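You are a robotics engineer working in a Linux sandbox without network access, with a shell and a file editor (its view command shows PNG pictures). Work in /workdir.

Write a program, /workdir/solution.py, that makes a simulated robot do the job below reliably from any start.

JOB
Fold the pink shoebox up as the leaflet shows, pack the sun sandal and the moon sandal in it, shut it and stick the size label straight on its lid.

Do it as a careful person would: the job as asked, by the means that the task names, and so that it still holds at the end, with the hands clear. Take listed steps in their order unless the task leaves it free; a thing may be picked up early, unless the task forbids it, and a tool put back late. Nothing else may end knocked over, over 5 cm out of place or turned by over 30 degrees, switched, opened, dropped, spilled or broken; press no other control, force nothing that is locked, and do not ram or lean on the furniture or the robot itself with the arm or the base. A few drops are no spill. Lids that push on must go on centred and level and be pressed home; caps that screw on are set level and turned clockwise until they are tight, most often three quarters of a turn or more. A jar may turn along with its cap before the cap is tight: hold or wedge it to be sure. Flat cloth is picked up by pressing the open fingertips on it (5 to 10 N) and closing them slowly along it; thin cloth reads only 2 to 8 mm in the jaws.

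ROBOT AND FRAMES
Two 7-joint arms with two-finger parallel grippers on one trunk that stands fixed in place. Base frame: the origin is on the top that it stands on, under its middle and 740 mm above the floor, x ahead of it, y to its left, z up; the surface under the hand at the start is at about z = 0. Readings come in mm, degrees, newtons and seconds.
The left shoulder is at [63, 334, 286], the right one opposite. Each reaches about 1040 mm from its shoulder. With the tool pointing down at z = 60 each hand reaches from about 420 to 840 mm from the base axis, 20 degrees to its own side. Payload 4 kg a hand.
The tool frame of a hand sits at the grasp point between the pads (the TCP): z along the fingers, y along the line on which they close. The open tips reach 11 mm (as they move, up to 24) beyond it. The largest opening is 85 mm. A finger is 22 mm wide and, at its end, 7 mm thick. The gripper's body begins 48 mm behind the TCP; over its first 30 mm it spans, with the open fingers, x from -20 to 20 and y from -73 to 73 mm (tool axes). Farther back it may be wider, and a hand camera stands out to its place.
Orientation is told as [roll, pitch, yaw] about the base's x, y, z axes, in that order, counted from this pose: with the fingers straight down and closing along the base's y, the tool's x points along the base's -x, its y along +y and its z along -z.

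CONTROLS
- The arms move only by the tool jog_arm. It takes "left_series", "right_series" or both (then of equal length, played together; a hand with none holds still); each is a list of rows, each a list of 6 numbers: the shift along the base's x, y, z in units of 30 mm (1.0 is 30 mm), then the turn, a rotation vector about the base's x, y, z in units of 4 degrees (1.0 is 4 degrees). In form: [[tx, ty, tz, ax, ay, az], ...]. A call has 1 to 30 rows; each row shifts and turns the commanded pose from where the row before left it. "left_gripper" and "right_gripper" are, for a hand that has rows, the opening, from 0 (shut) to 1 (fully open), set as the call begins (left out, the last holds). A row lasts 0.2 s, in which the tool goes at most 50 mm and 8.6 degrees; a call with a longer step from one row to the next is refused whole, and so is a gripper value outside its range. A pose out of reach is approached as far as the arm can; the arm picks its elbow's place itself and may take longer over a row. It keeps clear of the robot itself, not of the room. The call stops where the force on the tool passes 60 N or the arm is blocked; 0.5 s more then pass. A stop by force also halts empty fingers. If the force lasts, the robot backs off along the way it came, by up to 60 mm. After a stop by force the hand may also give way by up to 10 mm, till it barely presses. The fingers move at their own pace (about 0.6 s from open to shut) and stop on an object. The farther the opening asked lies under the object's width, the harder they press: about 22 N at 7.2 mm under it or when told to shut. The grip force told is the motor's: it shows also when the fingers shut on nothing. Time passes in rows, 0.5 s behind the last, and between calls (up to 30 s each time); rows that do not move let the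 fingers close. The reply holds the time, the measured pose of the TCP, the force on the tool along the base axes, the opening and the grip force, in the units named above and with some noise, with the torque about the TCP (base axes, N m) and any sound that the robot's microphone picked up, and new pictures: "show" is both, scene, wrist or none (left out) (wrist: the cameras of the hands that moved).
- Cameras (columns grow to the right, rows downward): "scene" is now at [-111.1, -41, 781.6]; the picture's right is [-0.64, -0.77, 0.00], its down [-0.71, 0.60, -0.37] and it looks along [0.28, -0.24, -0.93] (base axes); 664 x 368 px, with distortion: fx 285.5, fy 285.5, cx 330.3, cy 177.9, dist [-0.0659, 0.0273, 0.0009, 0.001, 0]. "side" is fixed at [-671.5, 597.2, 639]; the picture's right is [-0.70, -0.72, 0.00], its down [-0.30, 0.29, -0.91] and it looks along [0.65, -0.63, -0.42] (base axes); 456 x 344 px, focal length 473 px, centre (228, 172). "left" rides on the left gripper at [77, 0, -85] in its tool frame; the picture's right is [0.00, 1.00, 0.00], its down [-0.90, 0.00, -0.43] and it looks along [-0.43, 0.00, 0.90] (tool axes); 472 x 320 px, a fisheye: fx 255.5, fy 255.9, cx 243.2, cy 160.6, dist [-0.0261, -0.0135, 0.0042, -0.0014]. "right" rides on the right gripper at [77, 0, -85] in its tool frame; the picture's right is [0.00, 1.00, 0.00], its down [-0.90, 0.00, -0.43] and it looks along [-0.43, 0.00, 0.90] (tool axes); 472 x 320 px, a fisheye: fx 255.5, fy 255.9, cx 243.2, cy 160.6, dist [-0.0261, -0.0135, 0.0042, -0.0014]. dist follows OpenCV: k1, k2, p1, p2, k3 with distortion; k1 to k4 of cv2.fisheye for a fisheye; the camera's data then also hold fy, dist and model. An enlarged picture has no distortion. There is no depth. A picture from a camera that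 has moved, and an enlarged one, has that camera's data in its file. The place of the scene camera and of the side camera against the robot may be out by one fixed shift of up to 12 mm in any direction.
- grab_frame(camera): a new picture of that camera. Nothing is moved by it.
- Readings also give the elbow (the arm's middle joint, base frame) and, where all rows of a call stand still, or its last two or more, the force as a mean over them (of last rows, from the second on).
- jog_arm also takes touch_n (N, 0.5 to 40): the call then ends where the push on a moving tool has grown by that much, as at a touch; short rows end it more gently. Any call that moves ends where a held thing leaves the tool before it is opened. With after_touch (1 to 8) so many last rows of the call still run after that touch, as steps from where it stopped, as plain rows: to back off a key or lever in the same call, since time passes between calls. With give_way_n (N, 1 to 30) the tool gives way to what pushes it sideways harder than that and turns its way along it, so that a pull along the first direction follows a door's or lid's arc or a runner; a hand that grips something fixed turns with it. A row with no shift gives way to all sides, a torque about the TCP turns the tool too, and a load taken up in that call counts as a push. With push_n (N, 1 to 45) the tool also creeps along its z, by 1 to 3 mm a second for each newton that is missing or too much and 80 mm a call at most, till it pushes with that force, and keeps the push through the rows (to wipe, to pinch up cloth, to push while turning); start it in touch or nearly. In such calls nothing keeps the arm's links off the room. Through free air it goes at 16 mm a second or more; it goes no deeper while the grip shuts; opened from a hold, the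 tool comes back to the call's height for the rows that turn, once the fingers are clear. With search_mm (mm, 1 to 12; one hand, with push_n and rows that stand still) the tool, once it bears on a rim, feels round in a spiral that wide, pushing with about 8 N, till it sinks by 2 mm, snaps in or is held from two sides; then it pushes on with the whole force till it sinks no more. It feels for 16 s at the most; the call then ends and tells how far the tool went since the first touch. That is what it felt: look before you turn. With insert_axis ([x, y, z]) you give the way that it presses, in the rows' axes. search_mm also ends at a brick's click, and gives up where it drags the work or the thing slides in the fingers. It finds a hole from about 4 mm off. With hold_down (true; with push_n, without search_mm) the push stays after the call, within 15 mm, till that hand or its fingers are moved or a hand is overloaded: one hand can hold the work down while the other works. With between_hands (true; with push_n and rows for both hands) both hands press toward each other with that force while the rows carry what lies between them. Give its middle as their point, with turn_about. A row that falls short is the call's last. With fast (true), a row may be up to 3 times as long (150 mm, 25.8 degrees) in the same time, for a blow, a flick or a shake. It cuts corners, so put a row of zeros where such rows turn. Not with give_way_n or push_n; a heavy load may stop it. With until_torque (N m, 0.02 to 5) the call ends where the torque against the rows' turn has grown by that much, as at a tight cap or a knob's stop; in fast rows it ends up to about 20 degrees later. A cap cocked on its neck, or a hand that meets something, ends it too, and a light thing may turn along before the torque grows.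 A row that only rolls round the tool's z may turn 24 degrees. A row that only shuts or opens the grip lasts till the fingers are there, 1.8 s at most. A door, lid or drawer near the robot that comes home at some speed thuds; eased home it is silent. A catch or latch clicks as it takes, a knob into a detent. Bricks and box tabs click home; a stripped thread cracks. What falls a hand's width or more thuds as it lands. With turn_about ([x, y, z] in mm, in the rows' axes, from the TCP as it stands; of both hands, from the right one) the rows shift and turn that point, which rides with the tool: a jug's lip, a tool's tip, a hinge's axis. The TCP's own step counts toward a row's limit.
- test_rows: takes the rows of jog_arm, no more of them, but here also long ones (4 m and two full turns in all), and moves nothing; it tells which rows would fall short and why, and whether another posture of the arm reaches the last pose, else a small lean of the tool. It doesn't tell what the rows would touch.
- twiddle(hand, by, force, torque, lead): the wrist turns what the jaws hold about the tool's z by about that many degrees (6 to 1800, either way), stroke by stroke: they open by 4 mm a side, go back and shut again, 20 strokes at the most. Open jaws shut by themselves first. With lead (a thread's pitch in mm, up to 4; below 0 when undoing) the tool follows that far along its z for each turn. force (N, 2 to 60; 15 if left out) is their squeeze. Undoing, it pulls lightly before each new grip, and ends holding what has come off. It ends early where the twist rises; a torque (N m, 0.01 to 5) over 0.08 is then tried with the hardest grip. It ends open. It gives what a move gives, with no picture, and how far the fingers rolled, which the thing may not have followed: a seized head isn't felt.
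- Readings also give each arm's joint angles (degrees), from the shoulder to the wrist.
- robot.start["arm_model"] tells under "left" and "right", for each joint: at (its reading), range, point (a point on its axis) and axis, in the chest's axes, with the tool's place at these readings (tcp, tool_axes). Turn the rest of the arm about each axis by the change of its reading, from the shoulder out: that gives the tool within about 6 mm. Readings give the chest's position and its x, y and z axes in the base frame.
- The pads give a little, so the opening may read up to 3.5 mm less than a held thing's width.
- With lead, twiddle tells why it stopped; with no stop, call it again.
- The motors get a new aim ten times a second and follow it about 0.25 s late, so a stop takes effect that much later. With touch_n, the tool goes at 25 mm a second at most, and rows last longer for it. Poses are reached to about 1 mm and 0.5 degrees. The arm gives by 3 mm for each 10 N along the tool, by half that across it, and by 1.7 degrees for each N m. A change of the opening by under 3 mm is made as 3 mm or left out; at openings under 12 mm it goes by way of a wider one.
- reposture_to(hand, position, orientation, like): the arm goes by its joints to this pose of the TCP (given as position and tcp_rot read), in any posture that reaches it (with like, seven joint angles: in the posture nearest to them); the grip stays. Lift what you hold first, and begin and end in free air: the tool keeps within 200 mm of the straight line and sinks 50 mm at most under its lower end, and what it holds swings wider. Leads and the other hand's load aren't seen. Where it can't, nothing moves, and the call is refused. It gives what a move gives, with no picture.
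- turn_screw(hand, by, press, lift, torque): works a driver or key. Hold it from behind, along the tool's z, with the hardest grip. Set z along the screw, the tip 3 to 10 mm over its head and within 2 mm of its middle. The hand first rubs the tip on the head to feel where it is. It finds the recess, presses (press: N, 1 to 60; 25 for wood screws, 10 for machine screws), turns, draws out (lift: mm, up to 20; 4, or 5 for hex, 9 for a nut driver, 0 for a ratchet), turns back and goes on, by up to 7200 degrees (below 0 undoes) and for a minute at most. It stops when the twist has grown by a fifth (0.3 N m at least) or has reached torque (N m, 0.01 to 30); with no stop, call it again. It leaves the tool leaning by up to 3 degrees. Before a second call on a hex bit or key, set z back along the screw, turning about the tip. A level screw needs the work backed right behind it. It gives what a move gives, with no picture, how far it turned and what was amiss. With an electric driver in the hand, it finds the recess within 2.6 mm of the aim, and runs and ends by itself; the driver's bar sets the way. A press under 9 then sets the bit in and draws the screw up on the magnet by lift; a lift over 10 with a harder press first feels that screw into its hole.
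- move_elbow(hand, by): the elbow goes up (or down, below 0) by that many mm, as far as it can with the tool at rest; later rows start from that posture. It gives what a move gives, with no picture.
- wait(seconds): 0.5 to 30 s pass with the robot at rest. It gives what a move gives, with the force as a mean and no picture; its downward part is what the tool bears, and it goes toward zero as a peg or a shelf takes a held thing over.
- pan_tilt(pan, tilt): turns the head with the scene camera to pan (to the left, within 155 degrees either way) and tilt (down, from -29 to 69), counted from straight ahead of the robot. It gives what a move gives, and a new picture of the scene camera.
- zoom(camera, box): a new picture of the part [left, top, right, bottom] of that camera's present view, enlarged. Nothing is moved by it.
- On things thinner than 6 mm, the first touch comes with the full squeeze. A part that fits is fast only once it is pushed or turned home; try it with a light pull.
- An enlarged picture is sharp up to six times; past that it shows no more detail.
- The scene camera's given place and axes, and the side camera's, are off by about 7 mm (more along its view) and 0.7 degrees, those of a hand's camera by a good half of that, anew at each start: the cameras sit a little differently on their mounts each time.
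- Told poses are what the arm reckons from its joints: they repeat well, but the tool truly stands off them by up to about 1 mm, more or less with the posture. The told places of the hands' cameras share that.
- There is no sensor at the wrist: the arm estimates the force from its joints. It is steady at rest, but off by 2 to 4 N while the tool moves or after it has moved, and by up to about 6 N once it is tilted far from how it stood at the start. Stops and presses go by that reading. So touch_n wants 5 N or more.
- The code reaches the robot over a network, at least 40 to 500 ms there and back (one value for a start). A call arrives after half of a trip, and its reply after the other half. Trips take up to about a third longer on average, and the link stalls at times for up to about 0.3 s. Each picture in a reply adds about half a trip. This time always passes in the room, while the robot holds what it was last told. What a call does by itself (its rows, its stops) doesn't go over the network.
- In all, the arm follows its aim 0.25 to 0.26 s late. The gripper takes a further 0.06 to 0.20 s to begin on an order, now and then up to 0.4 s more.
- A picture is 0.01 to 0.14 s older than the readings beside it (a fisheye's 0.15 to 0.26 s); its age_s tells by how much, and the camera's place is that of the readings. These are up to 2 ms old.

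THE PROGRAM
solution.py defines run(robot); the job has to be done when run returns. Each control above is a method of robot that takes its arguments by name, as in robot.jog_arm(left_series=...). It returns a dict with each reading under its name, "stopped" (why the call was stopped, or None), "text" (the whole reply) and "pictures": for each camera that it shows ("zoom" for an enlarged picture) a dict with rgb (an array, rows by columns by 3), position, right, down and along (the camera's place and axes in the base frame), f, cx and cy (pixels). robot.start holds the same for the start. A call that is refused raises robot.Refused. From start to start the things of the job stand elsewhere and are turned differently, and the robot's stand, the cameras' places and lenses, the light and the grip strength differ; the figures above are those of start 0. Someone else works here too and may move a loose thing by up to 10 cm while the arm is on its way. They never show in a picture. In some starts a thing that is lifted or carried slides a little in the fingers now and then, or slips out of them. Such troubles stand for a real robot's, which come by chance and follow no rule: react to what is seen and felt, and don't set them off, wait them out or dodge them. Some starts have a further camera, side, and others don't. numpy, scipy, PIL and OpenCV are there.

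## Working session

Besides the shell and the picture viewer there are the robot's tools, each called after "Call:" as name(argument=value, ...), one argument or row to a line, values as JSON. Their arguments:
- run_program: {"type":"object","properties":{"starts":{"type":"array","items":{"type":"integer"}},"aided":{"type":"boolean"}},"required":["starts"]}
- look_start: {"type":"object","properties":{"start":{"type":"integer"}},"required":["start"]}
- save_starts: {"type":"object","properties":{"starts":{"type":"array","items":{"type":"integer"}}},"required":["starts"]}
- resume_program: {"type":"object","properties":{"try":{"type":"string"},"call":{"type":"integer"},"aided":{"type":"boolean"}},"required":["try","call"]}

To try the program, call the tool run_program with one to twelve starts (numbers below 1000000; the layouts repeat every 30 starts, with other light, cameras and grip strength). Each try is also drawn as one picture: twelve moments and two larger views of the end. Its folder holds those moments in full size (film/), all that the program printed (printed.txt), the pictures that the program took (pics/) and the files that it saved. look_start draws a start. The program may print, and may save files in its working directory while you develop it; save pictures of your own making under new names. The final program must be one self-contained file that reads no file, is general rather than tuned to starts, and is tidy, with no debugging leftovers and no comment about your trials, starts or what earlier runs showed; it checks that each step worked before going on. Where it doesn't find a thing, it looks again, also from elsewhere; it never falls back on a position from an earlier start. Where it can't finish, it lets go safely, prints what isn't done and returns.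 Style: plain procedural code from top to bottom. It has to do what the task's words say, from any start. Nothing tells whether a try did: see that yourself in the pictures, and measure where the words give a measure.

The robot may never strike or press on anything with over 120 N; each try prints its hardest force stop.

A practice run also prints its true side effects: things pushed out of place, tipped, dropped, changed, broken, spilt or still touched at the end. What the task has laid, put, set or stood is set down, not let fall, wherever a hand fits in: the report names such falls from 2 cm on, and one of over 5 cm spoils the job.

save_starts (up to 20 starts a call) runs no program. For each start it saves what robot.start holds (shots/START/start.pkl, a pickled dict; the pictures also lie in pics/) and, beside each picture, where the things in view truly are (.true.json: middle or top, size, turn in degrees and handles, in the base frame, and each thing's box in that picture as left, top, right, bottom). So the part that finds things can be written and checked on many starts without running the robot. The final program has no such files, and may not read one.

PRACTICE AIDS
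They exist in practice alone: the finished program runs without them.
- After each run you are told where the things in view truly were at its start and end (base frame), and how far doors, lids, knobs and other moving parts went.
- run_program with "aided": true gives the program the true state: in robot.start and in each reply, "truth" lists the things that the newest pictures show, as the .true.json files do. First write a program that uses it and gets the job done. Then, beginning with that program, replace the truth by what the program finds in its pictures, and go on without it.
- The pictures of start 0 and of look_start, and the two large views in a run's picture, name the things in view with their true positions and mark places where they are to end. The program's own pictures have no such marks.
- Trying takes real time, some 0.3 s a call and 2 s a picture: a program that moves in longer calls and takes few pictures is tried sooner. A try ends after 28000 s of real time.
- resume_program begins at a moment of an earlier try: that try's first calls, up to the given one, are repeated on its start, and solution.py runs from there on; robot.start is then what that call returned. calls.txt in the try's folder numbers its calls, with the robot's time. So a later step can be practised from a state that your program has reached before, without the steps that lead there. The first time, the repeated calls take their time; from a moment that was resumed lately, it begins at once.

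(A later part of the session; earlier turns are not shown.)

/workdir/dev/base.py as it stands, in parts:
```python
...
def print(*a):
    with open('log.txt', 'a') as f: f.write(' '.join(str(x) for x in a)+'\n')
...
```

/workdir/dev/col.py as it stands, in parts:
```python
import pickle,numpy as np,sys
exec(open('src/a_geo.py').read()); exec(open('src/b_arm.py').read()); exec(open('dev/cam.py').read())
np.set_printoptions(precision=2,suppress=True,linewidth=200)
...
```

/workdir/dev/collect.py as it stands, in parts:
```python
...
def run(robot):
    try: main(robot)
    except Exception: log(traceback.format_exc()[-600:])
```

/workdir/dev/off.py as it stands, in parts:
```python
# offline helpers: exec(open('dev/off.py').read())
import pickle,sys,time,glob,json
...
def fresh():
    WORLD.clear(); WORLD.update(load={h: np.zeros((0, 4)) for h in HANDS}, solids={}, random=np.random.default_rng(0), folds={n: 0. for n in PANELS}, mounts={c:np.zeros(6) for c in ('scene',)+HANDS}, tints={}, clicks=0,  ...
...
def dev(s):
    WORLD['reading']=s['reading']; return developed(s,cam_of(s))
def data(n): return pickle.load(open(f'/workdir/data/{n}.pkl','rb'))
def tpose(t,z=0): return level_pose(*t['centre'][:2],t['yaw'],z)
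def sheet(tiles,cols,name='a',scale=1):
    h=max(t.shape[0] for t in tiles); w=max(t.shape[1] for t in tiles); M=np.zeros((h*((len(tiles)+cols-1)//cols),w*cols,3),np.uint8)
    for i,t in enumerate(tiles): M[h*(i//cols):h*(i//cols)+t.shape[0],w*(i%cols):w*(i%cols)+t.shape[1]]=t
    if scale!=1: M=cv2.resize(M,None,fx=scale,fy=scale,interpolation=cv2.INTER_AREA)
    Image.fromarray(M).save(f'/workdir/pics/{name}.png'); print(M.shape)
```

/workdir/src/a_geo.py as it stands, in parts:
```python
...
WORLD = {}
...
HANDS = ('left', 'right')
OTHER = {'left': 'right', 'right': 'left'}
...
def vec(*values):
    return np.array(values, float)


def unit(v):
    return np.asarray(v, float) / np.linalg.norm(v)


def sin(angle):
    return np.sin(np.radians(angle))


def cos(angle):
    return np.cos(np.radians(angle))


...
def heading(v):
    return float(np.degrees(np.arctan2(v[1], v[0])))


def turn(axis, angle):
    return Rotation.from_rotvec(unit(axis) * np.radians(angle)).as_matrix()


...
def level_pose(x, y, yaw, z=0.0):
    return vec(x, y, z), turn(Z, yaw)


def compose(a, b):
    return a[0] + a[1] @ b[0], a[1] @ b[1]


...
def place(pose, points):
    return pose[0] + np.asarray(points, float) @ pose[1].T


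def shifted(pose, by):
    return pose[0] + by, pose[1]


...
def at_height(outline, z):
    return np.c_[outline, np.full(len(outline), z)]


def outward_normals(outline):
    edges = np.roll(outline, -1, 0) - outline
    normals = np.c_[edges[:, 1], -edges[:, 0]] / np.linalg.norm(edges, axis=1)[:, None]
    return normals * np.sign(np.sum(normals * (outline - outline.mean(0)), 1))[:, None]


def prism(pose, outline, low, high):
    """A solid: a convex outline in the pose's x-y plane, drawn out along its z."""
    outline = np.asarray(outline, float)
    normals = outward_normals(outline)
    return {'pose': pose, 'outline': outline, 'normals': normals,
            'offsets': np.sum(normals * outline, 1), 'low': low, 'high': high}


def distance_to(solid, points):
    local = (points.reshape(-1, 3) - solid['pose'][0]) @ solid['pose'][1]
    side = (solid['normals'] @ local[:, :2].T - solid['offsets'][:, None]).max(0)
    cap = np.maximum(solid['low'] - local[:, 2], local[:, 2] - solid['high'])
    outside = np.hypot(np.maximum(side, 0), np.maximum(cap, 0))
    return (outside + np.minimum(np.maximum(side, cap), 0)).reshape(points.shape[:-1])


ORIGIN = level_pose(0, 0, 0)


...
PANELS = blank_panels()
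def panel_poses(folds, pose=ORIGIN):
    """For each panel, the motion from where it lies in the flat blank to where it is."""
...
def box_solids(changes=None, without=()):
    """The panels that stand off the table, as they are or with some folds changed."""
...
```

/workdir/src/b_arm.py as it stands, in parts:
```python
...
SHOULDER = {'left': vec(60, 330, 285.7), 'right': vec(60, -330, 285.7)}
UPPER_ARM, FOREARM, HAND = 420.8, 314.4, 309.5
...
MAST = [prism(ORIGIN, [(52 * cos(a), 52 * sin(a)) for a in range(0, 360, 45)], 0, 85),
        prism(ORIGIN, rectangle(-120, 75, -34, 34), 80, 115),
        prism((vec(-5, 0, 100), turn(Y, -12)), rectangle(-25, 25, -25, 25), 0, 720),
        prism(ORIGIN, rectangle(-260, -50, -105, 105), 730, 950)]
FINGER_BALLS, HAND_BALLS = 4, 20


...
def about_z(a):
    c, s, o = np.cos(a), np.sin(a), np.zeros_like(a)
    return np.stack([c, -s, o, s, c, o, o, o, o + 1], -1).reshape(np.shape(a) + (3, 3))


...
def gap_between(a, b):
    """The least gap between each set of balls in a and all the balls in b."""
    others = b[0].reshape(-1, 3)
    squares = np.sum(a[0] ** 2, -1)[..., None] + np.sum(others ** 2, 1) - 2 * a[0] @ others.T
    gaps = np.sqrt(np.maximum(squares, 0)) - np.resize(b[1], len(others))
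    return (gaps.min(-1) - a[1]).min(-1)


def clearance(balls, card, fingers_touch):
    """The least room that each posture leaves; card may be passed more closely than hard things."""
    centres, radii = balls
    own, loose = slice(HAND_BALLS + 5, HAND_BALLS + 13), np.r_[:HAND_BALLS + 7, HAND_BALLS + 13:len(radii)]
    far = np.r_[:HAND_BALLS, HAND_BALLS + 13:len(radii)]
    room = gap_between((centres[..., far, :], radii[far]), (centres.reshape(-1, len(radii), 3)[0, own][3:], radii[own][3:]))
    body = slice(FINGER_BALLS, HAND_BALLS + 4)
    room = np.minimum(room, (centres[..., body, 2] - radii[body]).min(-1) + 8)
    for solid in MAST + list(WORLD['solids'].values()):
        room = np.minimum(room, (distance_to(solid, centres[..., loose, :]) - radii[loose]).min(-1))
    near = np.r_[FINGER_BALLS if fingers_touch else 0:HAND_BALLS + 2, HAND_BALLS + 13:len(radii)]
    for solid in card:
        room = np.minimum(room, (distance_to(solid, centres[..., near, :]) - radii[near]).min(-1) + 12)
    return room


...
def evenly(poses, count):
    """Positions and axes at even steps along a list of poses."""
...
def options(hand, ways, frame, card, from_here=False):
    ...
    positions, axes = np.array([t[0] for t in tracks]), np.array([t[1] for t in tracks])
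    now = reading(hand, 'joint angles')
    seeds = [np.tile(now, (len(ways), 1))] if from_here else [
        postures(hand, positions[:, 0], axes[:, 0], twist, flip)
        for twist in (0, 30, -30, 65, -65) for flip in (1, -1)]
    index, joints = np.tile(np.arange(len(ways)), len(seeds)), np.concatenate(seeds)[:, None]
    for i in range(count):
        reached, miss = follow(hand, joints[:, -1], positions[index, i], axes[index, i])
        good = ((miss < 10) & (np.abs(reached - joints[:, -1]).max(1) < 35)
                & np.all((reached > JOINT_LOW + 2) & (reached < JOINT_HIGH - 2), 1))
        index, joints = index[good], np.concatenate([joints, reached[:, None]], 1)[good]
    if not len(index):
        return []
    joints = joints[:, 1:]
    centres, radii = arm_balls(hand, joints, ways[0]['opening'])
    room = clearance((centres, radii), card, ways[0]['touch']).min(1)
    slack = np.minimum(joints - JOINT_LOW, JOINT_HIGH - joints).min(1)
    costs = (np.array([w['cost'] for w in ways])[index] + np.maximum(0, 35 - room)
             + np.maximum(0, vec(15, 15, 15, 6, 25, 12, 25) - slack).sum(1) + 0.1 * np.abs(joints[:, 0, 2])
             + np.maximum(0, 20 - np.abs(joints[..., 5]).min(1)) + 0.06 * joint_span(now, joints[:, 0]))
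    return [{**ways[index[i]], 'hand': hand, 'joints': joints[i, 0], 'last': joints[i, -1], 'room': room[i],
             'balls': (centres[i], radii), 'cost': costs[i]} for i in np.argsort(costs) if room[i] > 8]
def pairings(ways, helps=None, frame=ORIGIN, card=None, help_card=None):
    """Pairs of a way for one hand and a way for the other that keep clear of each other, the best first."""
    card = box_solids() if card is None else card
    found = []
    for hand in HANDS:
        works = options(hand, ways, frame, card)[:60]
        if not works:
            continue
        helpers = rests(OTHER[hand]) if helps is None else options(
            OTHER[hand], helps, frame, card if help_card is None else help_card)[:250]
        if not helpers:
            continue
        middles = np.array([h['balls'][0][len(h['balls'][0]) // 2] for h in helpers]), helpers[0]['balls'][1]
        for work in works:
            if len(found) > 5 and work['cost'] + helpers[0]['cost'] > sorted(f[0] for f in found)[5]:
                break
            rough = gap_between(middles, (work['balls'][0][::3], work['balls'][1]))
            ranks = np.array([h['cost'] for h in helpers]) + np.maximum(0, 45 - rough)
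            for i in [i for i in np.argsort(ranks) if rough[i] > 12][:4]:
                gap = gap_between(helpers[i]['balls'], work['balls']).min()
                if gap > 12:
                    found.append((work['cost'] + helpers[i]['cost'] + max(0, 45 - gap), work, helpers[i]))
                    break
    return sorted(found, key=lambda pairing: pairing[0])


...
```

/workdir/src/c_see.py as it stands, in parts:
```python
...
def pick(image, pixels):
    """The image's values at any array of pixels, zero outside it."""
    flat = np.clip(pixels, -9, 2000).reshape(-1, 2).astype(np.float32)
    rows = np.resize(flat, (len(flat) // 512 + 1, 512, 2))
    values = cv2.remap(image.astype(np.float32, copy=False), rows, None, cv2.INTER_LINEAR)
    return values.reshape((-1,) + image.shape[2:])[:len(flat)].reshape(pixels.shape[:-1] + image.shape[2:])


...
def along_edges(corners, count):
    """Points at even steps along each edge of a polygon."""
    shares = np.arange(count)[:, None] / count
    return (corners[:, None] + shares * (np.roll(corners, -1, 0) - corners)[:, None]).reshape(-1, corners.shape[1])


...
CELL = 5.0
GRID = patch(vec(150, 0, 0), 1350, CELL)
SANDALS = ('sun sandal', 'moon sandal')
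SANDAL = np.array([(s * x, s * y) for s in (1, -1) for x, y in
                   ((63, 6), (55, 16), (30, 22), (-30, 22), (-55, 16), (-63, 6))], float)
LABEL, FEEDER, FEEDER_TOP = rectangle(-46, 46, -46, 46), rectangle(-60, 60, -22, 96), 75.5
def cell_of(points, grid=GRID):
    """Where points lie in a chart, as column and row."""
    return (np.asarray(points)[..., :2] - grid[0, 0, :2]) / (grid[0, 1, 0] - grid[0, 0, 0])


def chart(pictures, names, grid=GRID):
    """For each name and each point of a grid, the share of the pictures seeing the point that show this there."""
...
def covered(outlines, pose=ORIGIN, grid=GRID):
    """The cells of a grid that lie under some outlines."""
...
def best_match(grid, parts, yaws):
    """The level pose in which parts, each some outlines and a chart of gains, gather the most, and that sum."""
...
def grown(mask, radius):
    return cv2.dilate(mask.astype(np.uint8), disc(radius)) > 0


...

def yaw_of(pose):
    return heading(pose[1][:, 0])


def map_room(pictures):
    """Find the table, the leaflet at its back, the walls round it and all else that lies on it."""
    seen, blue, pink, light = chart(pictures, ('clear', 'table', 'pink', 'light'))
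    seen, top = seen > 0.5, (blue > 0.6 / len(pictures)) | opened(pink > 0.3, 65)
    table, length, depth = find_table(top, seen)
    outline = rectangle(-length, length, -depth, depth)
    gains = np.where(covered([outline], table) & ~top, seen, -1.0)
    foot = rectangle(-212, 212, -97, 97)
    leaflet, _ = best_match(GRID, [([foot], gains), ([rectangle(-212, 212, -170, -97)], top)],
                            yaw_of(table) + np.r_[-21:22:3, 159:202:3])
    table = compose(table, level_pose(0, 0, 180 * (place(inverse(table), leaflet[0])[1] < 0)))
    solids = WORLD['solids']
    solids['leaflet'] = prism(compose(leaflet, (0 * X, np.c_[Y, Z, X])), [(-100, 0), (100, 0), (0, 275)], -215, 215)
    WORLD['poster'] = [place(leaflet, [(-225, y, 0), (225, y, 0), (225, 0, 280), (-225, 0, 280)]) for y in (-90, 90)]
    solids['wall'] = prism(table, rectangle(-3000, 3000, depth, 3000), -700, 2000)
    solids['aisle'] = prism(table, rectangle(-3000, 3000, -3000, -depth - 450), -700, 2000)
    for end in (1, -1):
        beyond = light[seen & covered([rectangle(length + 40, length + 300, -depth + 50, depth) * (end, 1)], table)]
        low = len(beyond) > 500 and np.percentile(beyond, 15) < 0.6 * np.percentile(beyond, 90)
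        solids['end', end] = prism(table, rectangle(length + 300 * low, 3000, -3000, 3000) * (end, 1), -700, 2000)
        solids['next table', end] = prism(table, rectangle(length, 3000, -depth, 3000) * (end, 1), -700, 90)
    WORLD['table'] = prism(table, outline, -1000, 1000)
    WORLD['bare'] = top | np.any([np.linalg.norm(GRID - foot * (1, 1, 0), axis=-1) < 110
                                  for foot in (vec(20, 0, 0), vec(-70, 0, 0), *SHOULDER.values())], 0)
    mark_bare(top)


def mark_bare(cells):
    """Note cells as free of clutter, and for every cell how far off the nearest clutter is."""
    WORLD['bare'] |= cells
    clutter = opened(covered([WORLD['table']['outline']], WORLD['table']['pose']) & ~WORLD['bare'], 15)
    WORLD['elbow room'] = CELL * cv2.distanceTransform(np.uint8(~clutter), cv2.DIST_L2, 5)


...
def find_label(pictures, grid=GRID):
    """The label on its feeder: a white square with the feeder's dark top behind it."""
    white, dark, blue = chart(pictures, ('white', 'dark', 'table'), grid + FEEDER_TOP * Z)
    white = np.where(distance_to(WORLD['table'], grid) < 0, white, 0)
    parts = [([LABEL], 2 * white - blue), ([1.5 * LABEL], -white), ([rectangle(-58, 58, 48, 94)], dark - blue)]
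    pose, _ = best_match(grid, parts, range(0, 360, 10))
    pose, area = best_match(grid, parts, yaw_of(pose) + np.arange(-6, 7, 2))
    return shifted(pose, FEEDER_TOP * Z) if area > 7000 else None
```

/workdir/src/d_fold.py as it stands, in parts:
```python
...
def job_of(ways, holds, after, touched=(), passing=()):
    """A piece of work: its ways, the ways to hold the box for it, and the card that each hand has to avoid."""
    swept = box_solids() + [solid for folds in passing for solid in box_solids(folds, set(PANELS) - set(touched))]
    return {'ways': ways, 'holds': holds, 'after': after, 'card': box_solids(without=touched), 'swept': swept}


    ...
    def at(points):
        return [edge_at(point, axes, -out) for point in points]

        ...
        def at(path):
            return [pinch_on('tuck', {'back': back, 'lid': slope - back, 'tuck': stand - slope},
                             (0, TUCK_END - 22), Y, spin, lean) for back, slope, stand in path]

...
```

```bash
cd /workdir && python3 - <<'E'
s=open('src/c_see.py').read()
s=s.replace("""    white = np.where(distance_to(WORLD['table'], grid) < 0, white, 0)
""","""    white, dark = np.where(distance_to(WORLD['table'], grid) < 0, [white, dark], 0)
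""").replace("""    pose, area = best_match(grid, parts, yaw_of(pose) + np.arange(-6, 7, 2))
    return shifted(pose, FEEDER_TOP * Z) if area > 7000 else None""","""    pose, _ = best_match(grid, parts, yaw_of(pose) + np.arange(-6, 7, 2))
    return shifted(pose, FEEDER_TOP * Z) if white[covered([LABEL], pose, grid)].mean() > 0.25 else None""")
open('src/c_see.py','w').write(s)
s=open('src/b_arm.py').read()
s=s.replace("""    for solid in MAST + list(WORLD['solids'].values()):
        room = np.minimum(room, (distance_to(solid, centres[..., loose, :]) - radii[loose]).min(-1))
""","""    room = np.minimum(room, (free_space(centres[..., loose, :]) - radii[loose]).min(-1))
""")
s=s.replace('''def clearance(balls''','''def free_space(points):
    """How far points are from the mast, the room and the things on the table."""
    room = np.hypot(pick(WORLD['elbow room'] - 500, cell_of(points)) + 500, np.maximum(points[..., 2] - CLUTTER_TOP, 0))
    for solid in MAST + list(WORLD['solids'].values()):
        room = np.minimum(room, distance_to(solid, points))
    return room


def clearance(balls''')
s=s.replace("FINGER_BALLS, HAND_BALLS = 4, 20","FINGER_BALLS, HAND_BALLS = 4, 20\nCLUTTER_TOP = 75.0")
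open('src/b_arm.py','w').write(s)
s=open('src/d_fold.py').read()
s=s.replace("""    return {'ways': ways, 'holds': holds, 'after': after, 'card': box_solids(without=touched), 'swept': swept}""",
"""    return {'ways': ways, 'holds': holds, 'after': after, 'card': box_solids(without=touched), 'swept': swept,
            'spread': box_points([{}, after, *passing])}""")
open('src/d_fold.py','w').write(s)
E
cat > src/d_place.py <<'E'
# ---------------------------------------------------------------- where to work

TOOL_LINE, TOOL_RADII = vec(12, -65, -140, -220, -HAND), vec(12, 32, 45, 42, 58, 48, 68)


def thinned(points, step):
    """The indices of points that are kept when only one is left in each cube of this size."""
    return np.sort(np.unique(np.round(points / step), axis=0, return_index=True)[1])


def box_points(changes):
    """Points along the card's edges, in the box's frame, for each of some changes to its folds."""
    points = np.vstack([place(pose, at_height(along_edges(PANELS[name][3], 3), 0)) for folds in changes
                        for name, pose in panel_poses({**WORLD['folds'], **folds}).items()])
    points = points[np.argsort(-np.linalg.norm(points - points.mean(0), axis=1))]
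    return points[thinned(points, 55)]


def spread_over(spots, points):
    """Points of the box's frame for each of many spots (x, y, yaw) of the box."""
    turned = points.reshape(-1, 3) @ about_z(-np.radians(spots[:, 2]))
    return (turned + (spots * (1, 1, 0))[:, None]).reshape((len(spots),) + points.shape)


def room_at(spots, points):
    """The room that the card has at each spot; what lies flat may reach under the robot's feet."""
    corners = spread_over(spots, at_height(PANELS['base'][3], 0))
    room = -distance_to(WORLD['table'], corners).max(1)
    for some in np.array_split(points, 6):
        alive = room > -30
        world = spread_over(spots[alive], some)
        high = some[:, 2] > 6
        space = free_space(world, MAST * 0)
        space[:, ~high] = np.minimum(space[:, ~high], 45 - distance_to(WORLD['table'], world[:, ~high]))
        space[:, high] = np.minimum(space[:, high], beside_posts(world[:, high]))
        room[alive] = np.minimum(room[alive], space.min(1))
    return room


def beside_posts(points):
    """How far points are from the robot's three posts."""
    return np.min([np.hypot(np.linalg.norm((points - top)[..., :2], axis=-1), np.maximum(points[..., 2] - top[2], 0))
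                   for top in (vec(20, 0, 70), *SHOULDER.values())], 0) - 62


def rough_reach(hand, ways, spots, count):
    """A quick guess at each way's cost at each spot, with the balls of the arm halfway through it."""
    tracks = [evenly(w['poses'], count) for w in ways]
    lines = np.array([positions[:, None] + TOOL_LINE[:, None] * axes[:, None, :, 2] for positions, axes in tracks])
    kept = thinned(lines[:, :, ::4].reshape(len(ways), -1), 30)
    lines = spread_over(spots, lines[kept])
    span = np.linalg.norm(lines[..., -1, :] - SHOULDER[hand], axis=-1)
    spot, index = np.nonzero(np.all((span > 255) & (span < 728), -1))
    lines, span = lines[spot, index], span[spot, index][..., None]
    out = (lines[..., -1, :] - SHOULDER[hand]) / span
    ahead = (span ** 2 + UPPER_ARM ** 2 - FOREARM ** 2) / (2 * span)
    rise = np.sqrt((UPPER_ARM ** 2 - ahead ** 2) / (1.0001 - out[..., 2:] ** 2))
    elbow = SHOULDER[hand] + ahead * out + rise * (Z - out[..., 2:] * out)
    forearm, tool = lines[..., -1, :] - elbow, lines[..., 0, :] - lines[..., -1, :]
    bend = np.degrees(np.arccos(np.clip(np.sum(forearm * tool, -1) / FOREARM / np.ptp(TOOL_LINE), -1, 1))).max(1)
    centres = np.concatenate([lines, np.stack([elbow + forearm / 2, elbow], -2)], -2)
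    room = (np.minimum(free_space(centres), beside_posts(centres)) - TOOL_RADII).min((1, 2))
    costs = (np.array([w['cost'] for w in ways])[kept][index] + np.maximum(0, 45 - room) + np.maximum(0, bend - 103)
             + np.maximum(0, span.max((1, 2)) - 700) / 2 + np.maximum(0, 290 - span.min((1, 2))) / 3)
    good = (room > 10) & (bend < 116)
    return spot[good], costs[good], centres[good]


def rough_costs(job, spots):
    """A quick guess at how awkward a job is at each spot."""
    costs = np.full(len(spots), np.inf)
    for hand in HANDS:
        spot, cost, centres = rough_reach(hand, job['ways'], spots, 8)
        if job['holds']:
            other_spot, other_cost, others = rough_reach(OTHER[hand], job['holds'], spots, 3)
            first, last = np.searchsorted(other_spot, spot), np.searchsorted(other_spot, spot, 'right')
            work = np.repeat(np.arange(len(spot)), last - first)
            held = np.arange(len(work)) - np.cumsum(last - first)[work] + last[work]
            a, b = np.float32(centres[:, 1::2].reshape(len(spot), 28, 3))[work], np.float32(others[:, 1])[held]
            squares = np.sum(a ** 2, -1)[:, :, None] + np.sum(b ** 2, -1)[:, None] - 2 * a @ np.swapaxes(b, 1, 2)
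            gap = ((np.sqrt(np.abs(squares)) - TOOL_RADII).min(2) - np.tile(TOOL_RADII, 4)).min(1)
            spot, cost = spot[work], cost[work] + other_cost[held] + np.where(gap > 15, np.maximum(0, 60 - gap), np.inf)
        np.minimum.at(costs, spot, cost)
    return costs
E
sed -i 's/^def free_space(points):/def free_space(points, mast=MAST):/; s/    for solid in MAST + list(WORLD\[.solids.\].values()):/    for solid in mast + list(WORLD["solids"].values()):/' src/b_arm.py; sed -i 's/WORLD\["solids"\]/WORLD['"'solids'"']/' src/b_arm.py
cat >> dev/off.py <<'E'
for f_ in ('d_place','d_fold'): exec(compile(open(f'/workdir/src/{f_}.py').read(),f_,'exec'))
def room_of(n):
    fresh(); S=data(n); T=S[-1]['truth']; P=[dev(s) for s in S if not s['kind'].startswith('zoom')]
    map_room(P); WORLD['box']=tpose(T['pink shoebox'])
    b=covered([p[3] for p in PANELS.values()],WORLD['box'])
    for k in SANDALS: b|=covered([SANDAL],compose(tpose(T[k]),level_pose(0,0,90)))
    b=grown(b,25)
    for p in P: b|=chart([p],('table',))[0]>.9
    mark_bare(b); WORLD['label']=tpose(T['size label'],FEEDER_TOP); WORLD['reading']=S[0]['reading']
    return T
JOBS=[(tuck_lift_job,),(back_wall_job,),(front_wall_job,),(ear_job,'front',1),(ear_job,'back',1),(ear_job,'front',-1),(ear_job,'back',-1),(side_crease_job,1),(side_roll_job,1),(side_crease_job,-1),(side_roll_job,-1),(wing_job,1),(wing_job,-1),(raise_lid_job,),(tuck_in_job,),(press_lid_job,)]
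E
cat > dev/t3.py <<'E'
exec(open('dev/off.py').read())
import colorsys
tiles=[]
for n in map(int,sys.argv[1:]):
    T=room_of(n)
    sp=np.stack(np.meshgrid(np.arange(-200,800,30.),np.arange(-800,800,30.),np.arange(-180,180,20.),indexing='ij'),-1).reshape(-1,3)
    for j in JOBS:
        t=time.time(); job=j[0](*j[1:]); t1=time.time(); r=room_at(sp,job['spread']); s=sp[r>10]; t2=time.time(); c=rough_costs(job,s); i=np.argmin(c)
        print(n,j[0].__name__,j[1:],len(job['spread']),len(s),np.isfinite(c).sum(),(c<30).sum(),s[i],round(c[i]),f'{t1-t:.1f} {t2-t1:.1f} {time.time()-t2:.1f}')
        WORLD['folds'].update(job['after'])
        if j in (JOBS[3],JOBS[4],JOBS[5],JOBS[6],JOBS[13],JOBS[15]): continue
        im=np.zeros(GRID.shape,np.uint8); im[covered([WORLD['table']['outline']],WORLD['table']['pose'])]=50; im[WORLD['elbow room']==0]=130
        im[covered([p[3] for p in PANELS.values()],WORLD['box'])]=(90,60,70); im=cv2.resize(im,None,fx=2,fy=2)
        for f in (0*X,*SHOULDER.values()): cv2.circle(im,tuple((2*cell_of(f)).astype(int)),22,(200,200,200),-1)
        for q,k in zip(s[c<40],c[c<40]):
            a=2*cell_of(q); b=a+9*vec(-sin(q[2]),cos(q[2])); cv2.line(im,tuple(a.astype(int)),tuple(b.astype(int)),tuple(255*x for x in colorsys.hsv_to_rgb(q[2]%360/360,1,1)),1)
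        im=np.ascontiguousarray(im.transpose(1,0,2)[::-1,::-1][260:660,240:840]); cv2.putText(im,f'{n} {j[0].__name__} {j[1:]}',(5,25),0,.9,(255,255,0),2); tiles.append(im)
sheet(tiles,5,scale=0.5)
E
python3 dev/t3.py 0 5 19
```

```text
0 tuck_lift_job () 59 554 442 254 [  70.  160. -120.] 4 0.0 0.2 1.3
0 back_wall_job () 99 163 143 94 [190.  40. -40.] 2 0.1 0.3 0.4
0 front_wall_job () 61 322 180 85 [250. 130. -80.] 9 0.0 0.2 0.6
0 ear_job ('front', 1) 56 640 433 344 [ 190. -140. -140.] 2 0.0 0.2 1.0
0 ear_job ('back', 1) 54 666 520 476 [160.  70. -40.] 2 0.0 0.2 1.3
0 ear_job ('front', -1) 55 663 508 421 [160. 100. -60.] 2 0.0 0.2 1.1
0 ear_job ('back', -1) 53 672 534 505 [ 160. -110. -140.] 2 0.0 0.2 1.2
0 side_crease_job (1,) 60 604 414 374 [220. -20. -60.] 0 0.0 0.2 0.6
0 side_roll_job (1,) 55 875 403 305 [310. 100.  80.] 0 0.0 0.2 0.5
0 side_crease_job (-1,) 54 1051 628 537 [ 190.  -20. -120.] 0 0.0 0.2 1.0
0 side_roll_job (-1,) 49 1568 645 442 [ 160. -110. -140.] 0 0.0 0.2 2.0
0 wing_job (1,) 44 2071 856 442 [ 130.  160. -100.] 2 0.1 0.2 1.7
0 wing_job (-1,) 43 2545 998 621 [  40. -350.  -80.] 2 0.1 0.2 2.0
0 raise_lid_job () 47 3067 2546 2423 [ -20. -590. -100.] 0 0.1 0.2 0.7
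0 tuck_in_job () 47 4889 3195 2525 [  10. -170.  100.] 7 0.1 0.2 3.8
0 press_lid_job () 39 4913 4913 4913 [ -20. -590. -100.] 0 0.0 0.2 3.5
5 tuck_lift_job () 59 706 611 478 [ 100. -170. -100.] 4 0.0 0.1 1.5
5 back_wall_job () 99 505 463 408 [ 160. -170. -100.] 2 0.1 0.2 1.3
5 front_wall_job () 61 790 639 432 [ 370. -440.   40.] 9 0.0 0.2 1.5
5 ear_job ('front', 1) 56 1029 745 651 [ 190. -140. -140.] 2 0.0 0.2 1.5
5 ear_job ('back', 1) 54 1061 785 742 [160. 130. -60.] 2 0.0 0.2 1.8
5 ear_job ('front', -1) 55 1083 837 754 [ 190. -170.  -40.] 2 0.0 0.2 1.7
5 ear_job ('back', -1) 53 1125 952 885 [ 160. -110. -140.] 2 0.0 0.2 1.8
5 side_crease_job (1,) 60 1052 797 680 [ 190. -170.  -20.] 0 0.0 0.2 0.9
5 side_roll_job (1,) 55 1499 750 588 [ 280. -320.  -20.] 0 0.0 0.2 0.8
5 side_crease_job (-1,) 54 1632 1124 947 [190. -50. 160.] 0 0.0 0.2 1.4
5 side_roll_job (-1,) 49 2287 1229 955 [250. -80. 140.] 0 0.0 0.2 3.0
5 wing_job (1,) 44 2676 1133 734 [-170.  -20.  100.] 2 0.1 0.2 2.2
5 wing_job (-1,) 43 3040 1219 825 [-170.  -20.   60.] 2 0.1 0.1 2.6
5 raise_lid_job () 47 3441 2852 2720 [-200.  370.    0.] 0 0.1 0.2 0.8
5 tuck_in_job () 47 4816 3385 2627 [  10. -170.  100.] 7 0.1 0.2 4.0
5 press_lid_job () 39 4846 4842 4824 [-200.  370.    0.] 0 0.0 0.1 3.2
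19 tuck_lift_job () 59 357 297 264 [ 130.   70. -120.] 4 0.0 0.2 0.9
19 back_wall_job () 99 400 374 355 [ 160.  100. -120.] 2 0.1 0.4 1.5
19 front_wall_job () 61 694 609 535 [250. 130. -80.] 9 0.0 0.3 2.3
19 ear_job ('front', 1) 56 871 684 654 [ 190.  160. -160.] 2 0.0 0.2 1.8
19 ear_job ('back', 1) 54 896 751 729 [190. 100. -60.] 2 0.0 0.2 2.0
19 ear_job ('front', -1) 55 915 724 672 [ 220.   40. -180.] 2 0.0 0.2 2.0
19 ear_job ('back', -1) 53 943 786 763 [ 190.  130. -160.] 2 0.0 0.2 2.1
19 side_crease_job (1,) 60 895 667 617 [190. -50. -20.] 0 0.0 0.3 1.1
19 side_roll_job (1,) 55 1236 865 792 [250.  70.  20.] 0 0.0 0.3 0.8
19 side_crease_job (-1,) 54 1348 967 868 [ 190.   70. -160.] 0 0.0 0.3 1.6
19 side_roll_job (-1,) 49 1867 1232 1082 [ 160.  160. -140.] 0 0.0 0.3 3.6
19 wing_job (1,) 44 2117 1163 996 [100. 100. -60.] 2 0.0 0.2 2.1
19 wing_job (-1,) 43 2420 1294 1116 [  70.  160. -100.] 2 0.0 0.2 2.4
19 raise_lid_job () 47 2793 2336 2232 [-140. -800. -100.] 0 0.1 0.3 0.7
19 tuck_in_job () 47 3988 2378 2113 [160.  70. -40.] 7 0.1 0.3 3.6
19 press_lid_job () 39 4028 4015 3981 [-140. -800. -180.] 0 0.0 0.2 2.6
(1200, 1500, 3)
```

View /workdir/pics/a.png

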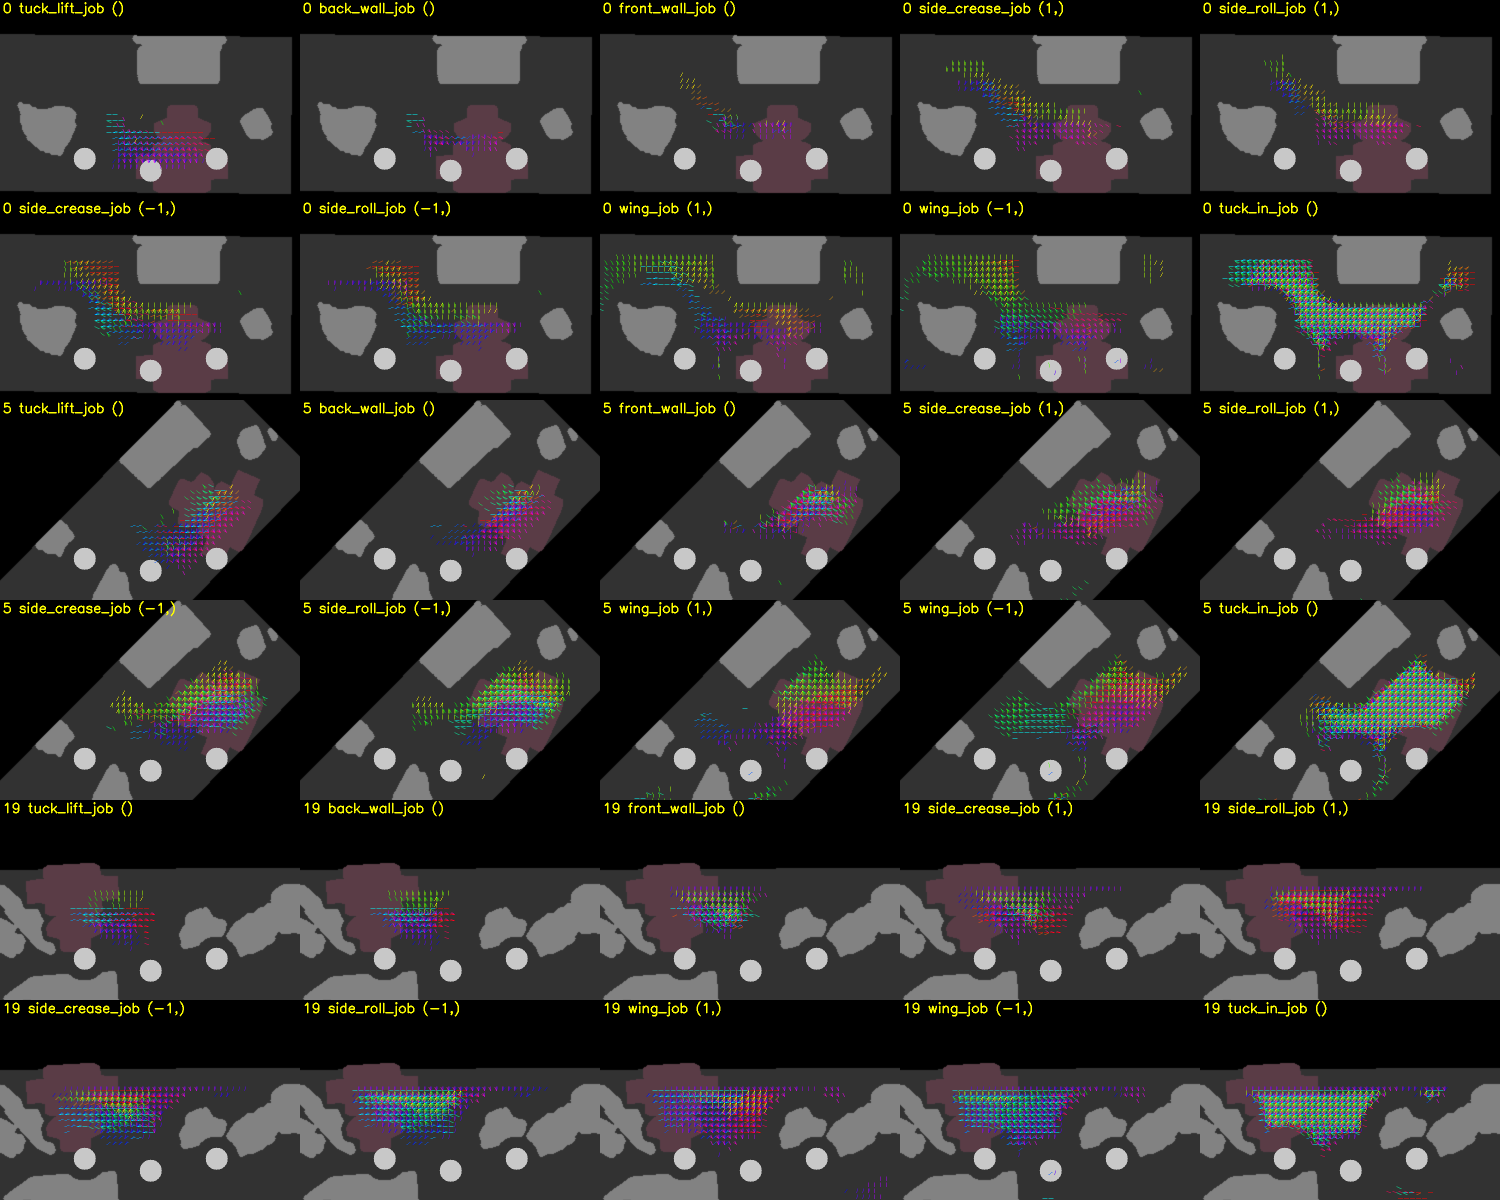

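```bash
cd /workdir && python3 - <<'E'
s=open('src/c_see.py').read()
s=s.replace("    mark_bare(top)\n","    mark_bare(grown(covered([foot], leaflet), 15))\n")
open('src/c_see.py','w').write(s)
E
cat > dev/t4.py <<'E'
exec(open('dev/off.py').read())
rg=np.random.default_rng(0)
for n in map(int,sys.argv[1:]):
    T=room_of(n)
    sp=np.stack(np.meshgrid(np.arange(0,800,30.),np.arange(-600,600,30.),np.arange(-180,180,20.),indexing='ij'),-1).reshape(-1,3)
    for j in JOBS:
        job=j[0](*j[1:]); r=room_at(sp,job['spread']); s=sp[r>10]; s=s[rg.permutation(len(s))[:300]]; c=rough_costs(job,s)
        o=[]; t=time.time()
        for i in list(np.nonzero(c<25)[0][:8])+list(np.nonzero(c>1e9)[0][:3]):
            WORLD['box']=level_pose(*s[i]); jb=j[0](*j[1:]); f=pairings(jb['ways'],jb['holds'],WORLD['box'],jb['card'],jb['swept'])
            o.append(f"{c[i]:.0f}:{f[0][0]:.0f}" if f else f"{c[i]:.0f}:-{s[i].astype(int).tolist() if c[i]<99 else ''}".replace(' ',''))
        print(n,j[0].__name__[:-4],*j[1:],*o,f'{(time.time()-t)/len(o):.1f}s')
        WORLD['folds'].update(job['after'])
E
(python3 dev/t4.py 0 > /tmp/a.txt &  python3 dev/t4.py 5 > /tmp/b.txt; wait); cat /tmp/a.txt /tmp/b.txt
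```

```text
0 tuck_lift 18:55 17:88 17:47 13:80 13:45 9:54 14:46 16:46 inf:- inf:- inf:- 2.7s
0 back_wall 15:28 14:34 8:50 12:63 19:-[150,-60,-120] 19:60 12:-[150,60,-60] 12:-[150,30,-60] inf:- inf:- inf:- 2.1s
0 front_wall 24:100 9:81 9:88 19:92 14:-[240,120,-120] 18:-[240,120,-100] 19:85 23:101 inf:- inf:- inf:- 2.4s
0 ear front 1 2:13 12:-[330,-60,80] 11:57 18:36 2:17 4:59 18:48 8:16 inf:- inf:- inf:- 1.1s
0 ear back 1 5:25 2:23 2:22 4:18 11:90 2:25 16:24 6:-[210,-60,-140] inf:- inf:- inf:- 1.6s
0 ear front -1 10:-[240,270,160] 2:38 2:13 2:19 18:74 2:17 4:-[240,90,-80] 5:35 inf:- inf:- inf:- 1.7s
0 ear back -1 2:15 2:16 4:21 2:16 2:18 6:49 5:29 2:50 inf:- inf:- inf:- 2.2s
0 side_crease 1 4:33 17:72 12:65 2:43 17:52 12:42 12:51 7:55 inf:- inf:- inf:- 1.7s
0 side_roll 1 15:39 5:45 22:59 9:64 10:53 18:34 6:28 17:62 inf:- inf:- inf:- 0.5s
0 side_crease -1 12:68 23:72 0:35 2:38 2:51 0:41 10:95 17:54 inf:- inf:- inf:- 1.9s
0 side_roll -1 6:42 12:43 0:28 6:34 2:37 13:27 13:49 14:46 inf:- inf:- inf:- 1.4s
0 wing 1 15:32 23:85 20:45 16:27 9:47 15:32 2:28 7:59 inf:- inf:- inf:- 0.5s
0 wing -1 8:25 17:59 17:54 9:27 25:75 20:89 7:17 7:44 inf:- inf:- inf:- 0.8s
0 raise_lid 2:10 0:3 8:8 0:2 0:6 0:3 0:5 8:38 inf:- inf:43 inf:- 0.2s
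0 tuck_in 13:35 13:50 17:-[240,-180,20] 7:31 16:-[300,-90,-80] 11:-[390,330,-160] 21:57 7:31 inf:65 inf:- inf:- 0.3s
0 press_lid 0:3 0:2 0:3 0:5 0:4 0:4 0:6 0:2 inf:- 0.2s
5 tuck_lift 6:48 5:29 14:40 11:69 22:40 4:35 23:49 4:30 inf:57 inf:- inf:- 1.3s
5 back_wall 18:-[300,-330,-60] 19:62 15:43 5:24 19:96 2:17 2:21 6:30 inf:- inf:- inf:- 2.4s
5 front_wall 23:87 20:77 14:71 14:75 9:86 9:80 10:74 9:71 inf:- inf:- inf:- 2.4s
5 ear front 1 4:16 2:39 2:22 2:-[150,-90,-120] 22:30 10:15 5:72 2:42 inf:- inf:- inf:- 1.1s
5 ear back 1 2:20 5:13 6:24 4:28 17:57 19:48 4:35 2:21 inf:- inf:- inf:- 1.6s
5 ear front -1 2:16 2:17 10:44 2:13 4:28 2:17 2:60 13:57 inf:- inf:- inf:- 1.1s
5 ear back -1 5:18 6:36 4:15 2:12 2:17 2:17 4:17 4:17 inf:- inf:- inf:- 1.2s
5 side_crease 1 2:40 8:52 9:-[450,-480,-100] 13:-[360,-540,-60] 0:36 16:49 15:67 0:33 inf:- inf:- inf:- 1.2s
5 side_roll 1 19:99 10:-[330,-360,0] 5:53 7:37 5:48 2:47 8:47 21:67 inf:- inf:- inf:- 0.7s
5 side_crease -1 16:79 6:44 11:70 21:47 0:38 0:38 0:40 0:39 inf:- inf:- inf:- 1.7s
5 side_roll -1 16:28 12:34 11:24 0:24 2:14 23:68 14:36 11:36 inf:- inf:63 inf:- 1.1s
5 wing 1 16:57 20:34 3:23 22:59 8:62 13:29 19:25 23:45 inf:- inf:- inf:- 1.0s
5 wing -1 8:16 9:28 20:76 23:20 17:60 15:35 23:-[270,-30,-180] 11:24 inf:- inf:- inf:- 0.8s
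5 raise_lid 0:8 0:4 8:11 0:16 0:8 3:9 0:7 0:18 inf:- inf:- inf:- 0.4s
5 tuck_in 16:-[210,-150,160] 12:39 7:29 22:-[270,-450,-80] 8:35 11:34 19:-[180,-180,20] 24:66 inf:- inf:- inf:- 0.5s
5 press_lid 0:1 0:2 8:11 0:4 0:8 0:5 0:4 0:2 0.3s
```

```bash
cd /workdir && cat > dev/t5.py <<'E'
exec(open('dev/off.py').read())
import cProfile,pstats
T=room_of(5); WORLD['box']=level_pose(330,-330,-60)
def go():
    for j in JOBS:
        jb=j[0](*j[1:]); f=pairings(jb['ways'],jb['holds'],WORLD['box'],jb['card'],jb['swept']); print(round(f[0][0]) if f else '-',end=' '); WORLD['folds'].update(jb['after'])
cProfile.run('go()','/tmp/p'); pstats.Stats('/tmp/p').sort_stats('cumtime').print_stats(16)
E
python3 dev/t5.py | cut -c1-130; python3 -c "import numpy; numpy.show_config()" | grep -i -m3 "name\|thread"; echo $OMP_NUM_THREADS $OPENBLAS_NUM_THREADS
```

```text
- - 78 20 21 21 15 33 52 37 31 44 22 29 - 4 Thu Dec 24 07:38:56 2026    /tmp/p

         3548694 function calls (3546367 primitive calls) in 10.637 seconds

   Ordered by: cumulative time
   List reduced from 275 to 16 due to restriction <16>

   ncalls  tottime  percall  cumtime  percall filename:lineno(function)
        1    0.000    0.000   10.637   10.637 {built-in method builtins.exec}
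        1    0.000    0.000   10.637   10.637 <string>:1(<module>)
        1    0.009    0.009   10.637   10.637 /workdir/dev/t5.py:4(go)
       16    0.092    0.006    9.535    0.596 b_arm:347(pairings)
       50    0.075    0.002    5.278    0.106 b_arm:316(options)
      795    3.761    0.005    4.403    0.006 b_arm:109(gap_between)
       47    0.326    0.007    3.031    0.064 b_arm:125(clearance)
     1073    1.555    0.001    2.216    0.002 a_geo:113(distance_to)
       47    0.051    0.001    1.348    0.029 b_arm:117(free_space)
     1180    0.164    0.000    1.084    0.001 b_arm:84(follow)
    56247    0.878    0.000    0.878    0.000 {method 'reduce' of 'numpy.ufunc' objects}
     3637    0.004    0.000    0.621    0.000 {method 'min' of 'numpy.ndarray' objects}
    26611    0.595    0.000    0.595    0.000 {method 'reshape' of 'numpy.ndarray' objects}
     2407    0.169    0.000    0.509    0.000 b_arm:54(forward)
     2187    0.027    0.000    0.494    0.000 a_geo:163(panel_poses)


      "name": "gcc",
      "name": "cython",
      "name": "gcc",
numpy/__config__.py:155: UserWarning: Install `pyyaml` for better output
  warnings.warn("Install `pyyaml` for better output", stacklevel=1)
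```

```bash
cd /workdir && python3 - <<'E'
s=open('src/a_geo.py').read()
a=s.index("    normals = outward_normals(outline)\n    return {'pose'"); b=s.index("ORIGIN = level_pose")
s=s[:a]+'''    normals = outward_normals(outline)
    planes = np.vstack([at_height(normals, 0), Z]) @ pose[1].T
    offsets = np.r_[np.sum(normals * outline, 1), (low + high) / 2] + planes @ pose[0]
    return {'pose': pose, 'outline': outline, 'half': float(high - low) / 2,
            'planes': np.float32(planes), 'offsets': np.float32(offsets[:, None])}


def distance_to(solid, points):
    beyond = solid['planes'] @ np.asarray(points, np.float32).reshape(-1, 3).T - solid['offsets']
    side, cap = beyond[:-1].max(0), np.abs(beyond[-1]) - solid['half']
    outside = np.sqrt(np.maximum(side, 0) ** 2 + np.maximum(cap, 0) ** 2)
    return (outside + np.minimum(np.maximum(side, cap), 0)).reshape(points.shape[:-1])


'''+s[b:]
s=s.replace('''def turn(axis, angle):
    return Rotation.from_rotvec(unit(axis) * np.radians(angle)).as_matrix()
''','''def yaw_of(pose):
    return heading(pose[1][:, 0])


def turn(axis, angle):
    return cv2.Rodrigues(unit(axis) * np.radians(angle))[0]
''')
open('src/a_geo.py','w').write(s)
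s=open('src/c_see.py').read()
s=s.replace('''def yaw_of(pose):
    return heading(pose[1][:, 0])


''','')
s=s.replace("WORLD['elbow room'] = CELL * cv2.distanceTransform(np.uint8(~clutter), cv2.DIST_L2, 5)","WORLD['elbow room'] = CELL * np.minimum(cv2.distanceTransform(np.uint8(~clutter), cv2.DIST_L2, 5), 200)")
open('src/c_see.py','w').write(s)
s=open('src/b_arm.py').read()
a=s.index("    others = b[0].reshape(-1, 3)"); b=s.index("def clearance(")
s=s[:a]+'''    ours, others = np.float32(a[0]).reshape(-1, 3), np.float32(b[0]).reshape(-1, 3)
    gaps = -2 * others @ ours.T + np.sum(ours ** 2, 1) + np.sum(others ** 2, 1)[:, None]
    gaps = np.sqrt(np.abs(gaps)) - np.resize(np.float32(b[1]), (len(others), 1))
    return (gaps.min(0).reshape(a[0].shape[:-1]) - a[1]).min(-1)


def free_space(points, mast=MAST):
    """How far points are from the mast, the room and the things on the table."""
    points = np.float32(points)
    cells = np.clip(cell_of(points) + 0.5, 0, len(GRID) - 1).astype(int)
    room = np.hypot(WORLD['elbow room'][cells[..., 1], cells[..., 0]], np.maximum(points[..., 2] - CLUTTER_TOP, 0))
    for solid in mast + list(WORLD['solids'].values()):
        room = np.minimum(room, distance_to(solid, points))
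    return room


'''+s[b:]
s=s.replace("""        middles = np.array([h['balls'][0][len(h['balls'][0]) // 2] for h in helpers]), helpers[0]['balls'][1]
""","""        middles = np.array([h['balls'][0][len(h['balls'][0]) // 2, BULK] for h in helpers]), helpers[0]['balls'][1][BULK]
""").replace("(work['balls'][0][::3], work['balls'][1]))","(work['balls'][0][::3, BULK], work['balls'][1][BULK]))")
s=s.replace("CLUTTER_TOP = 75.0","BULK = [0, 6, 7, 10, 11, 13, 14, 15, 17, 19, 21, 23]\nCLUTTER_TOP = 75.0")
s=s.replace("        good = ((miss < 10)","        good = ((miss < 10)").replace("""        index, joints = index[good], np.concatenate([joints, reached[:, None]], 1)[good]
    if not len(index):
        return []
""","""        index, joints = index[good], np.concatenate([joints, reached[:, None]], 1)[good]
        if not len(index):
            return []
""")
open('src/b_arm.py','w').write(s)
E
python3 dev/t5.py | cut -c1-130 | head -20
```

```text
- - 78 12 20 40 16 33 52 37 31 43 22 29 - 4 Thu Dec 24 07:39:49 2026    /tmp/p

         3463166 function calls (3460839 primitive calls) in 5.306 seconds

   Ordered by: cumulative time
   List reduced from 274 to 16 due to restriction <16>

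   ncalls  tottime  percall  cumtime  percall filename:lineno(function)
        1    0.000    0.000    5.306    5.306 {built-in method builtins.exec}
        1    0.000    0.000    5.306    5.306 <string>:1(<module>)
        1    0.009    0.009    5.305    5.305 /workdir/dev/t5.py:4(go)
       16    0.032    0.002    4.160    0.260 b_arm:350(pairings)
       50    0.075    0.002    3.686    0.074 b_arm:319(options)
       47    0.323    0.007    1.470    0.031 b_arm:128(clearance)
      998    0.167    0.000    1.024    0.001 b_arm:85(follow)
     1073    0.354    0.000    0.890    0.001 a_geo:119(distance_to)
       47    0.042    0.001    0.561    0.012 b_arm:118(free_space)
     2187    0.023    0.000    0.514    0.000 a_geo:168(panel_poses)
     1046    0.358    0.000    0.512    0.000 b_arm:110(gap_between)
    26469    0.508    0.000    0.508    0.000 {method 'reshape' of 'numpy.ndarray' objects}
```

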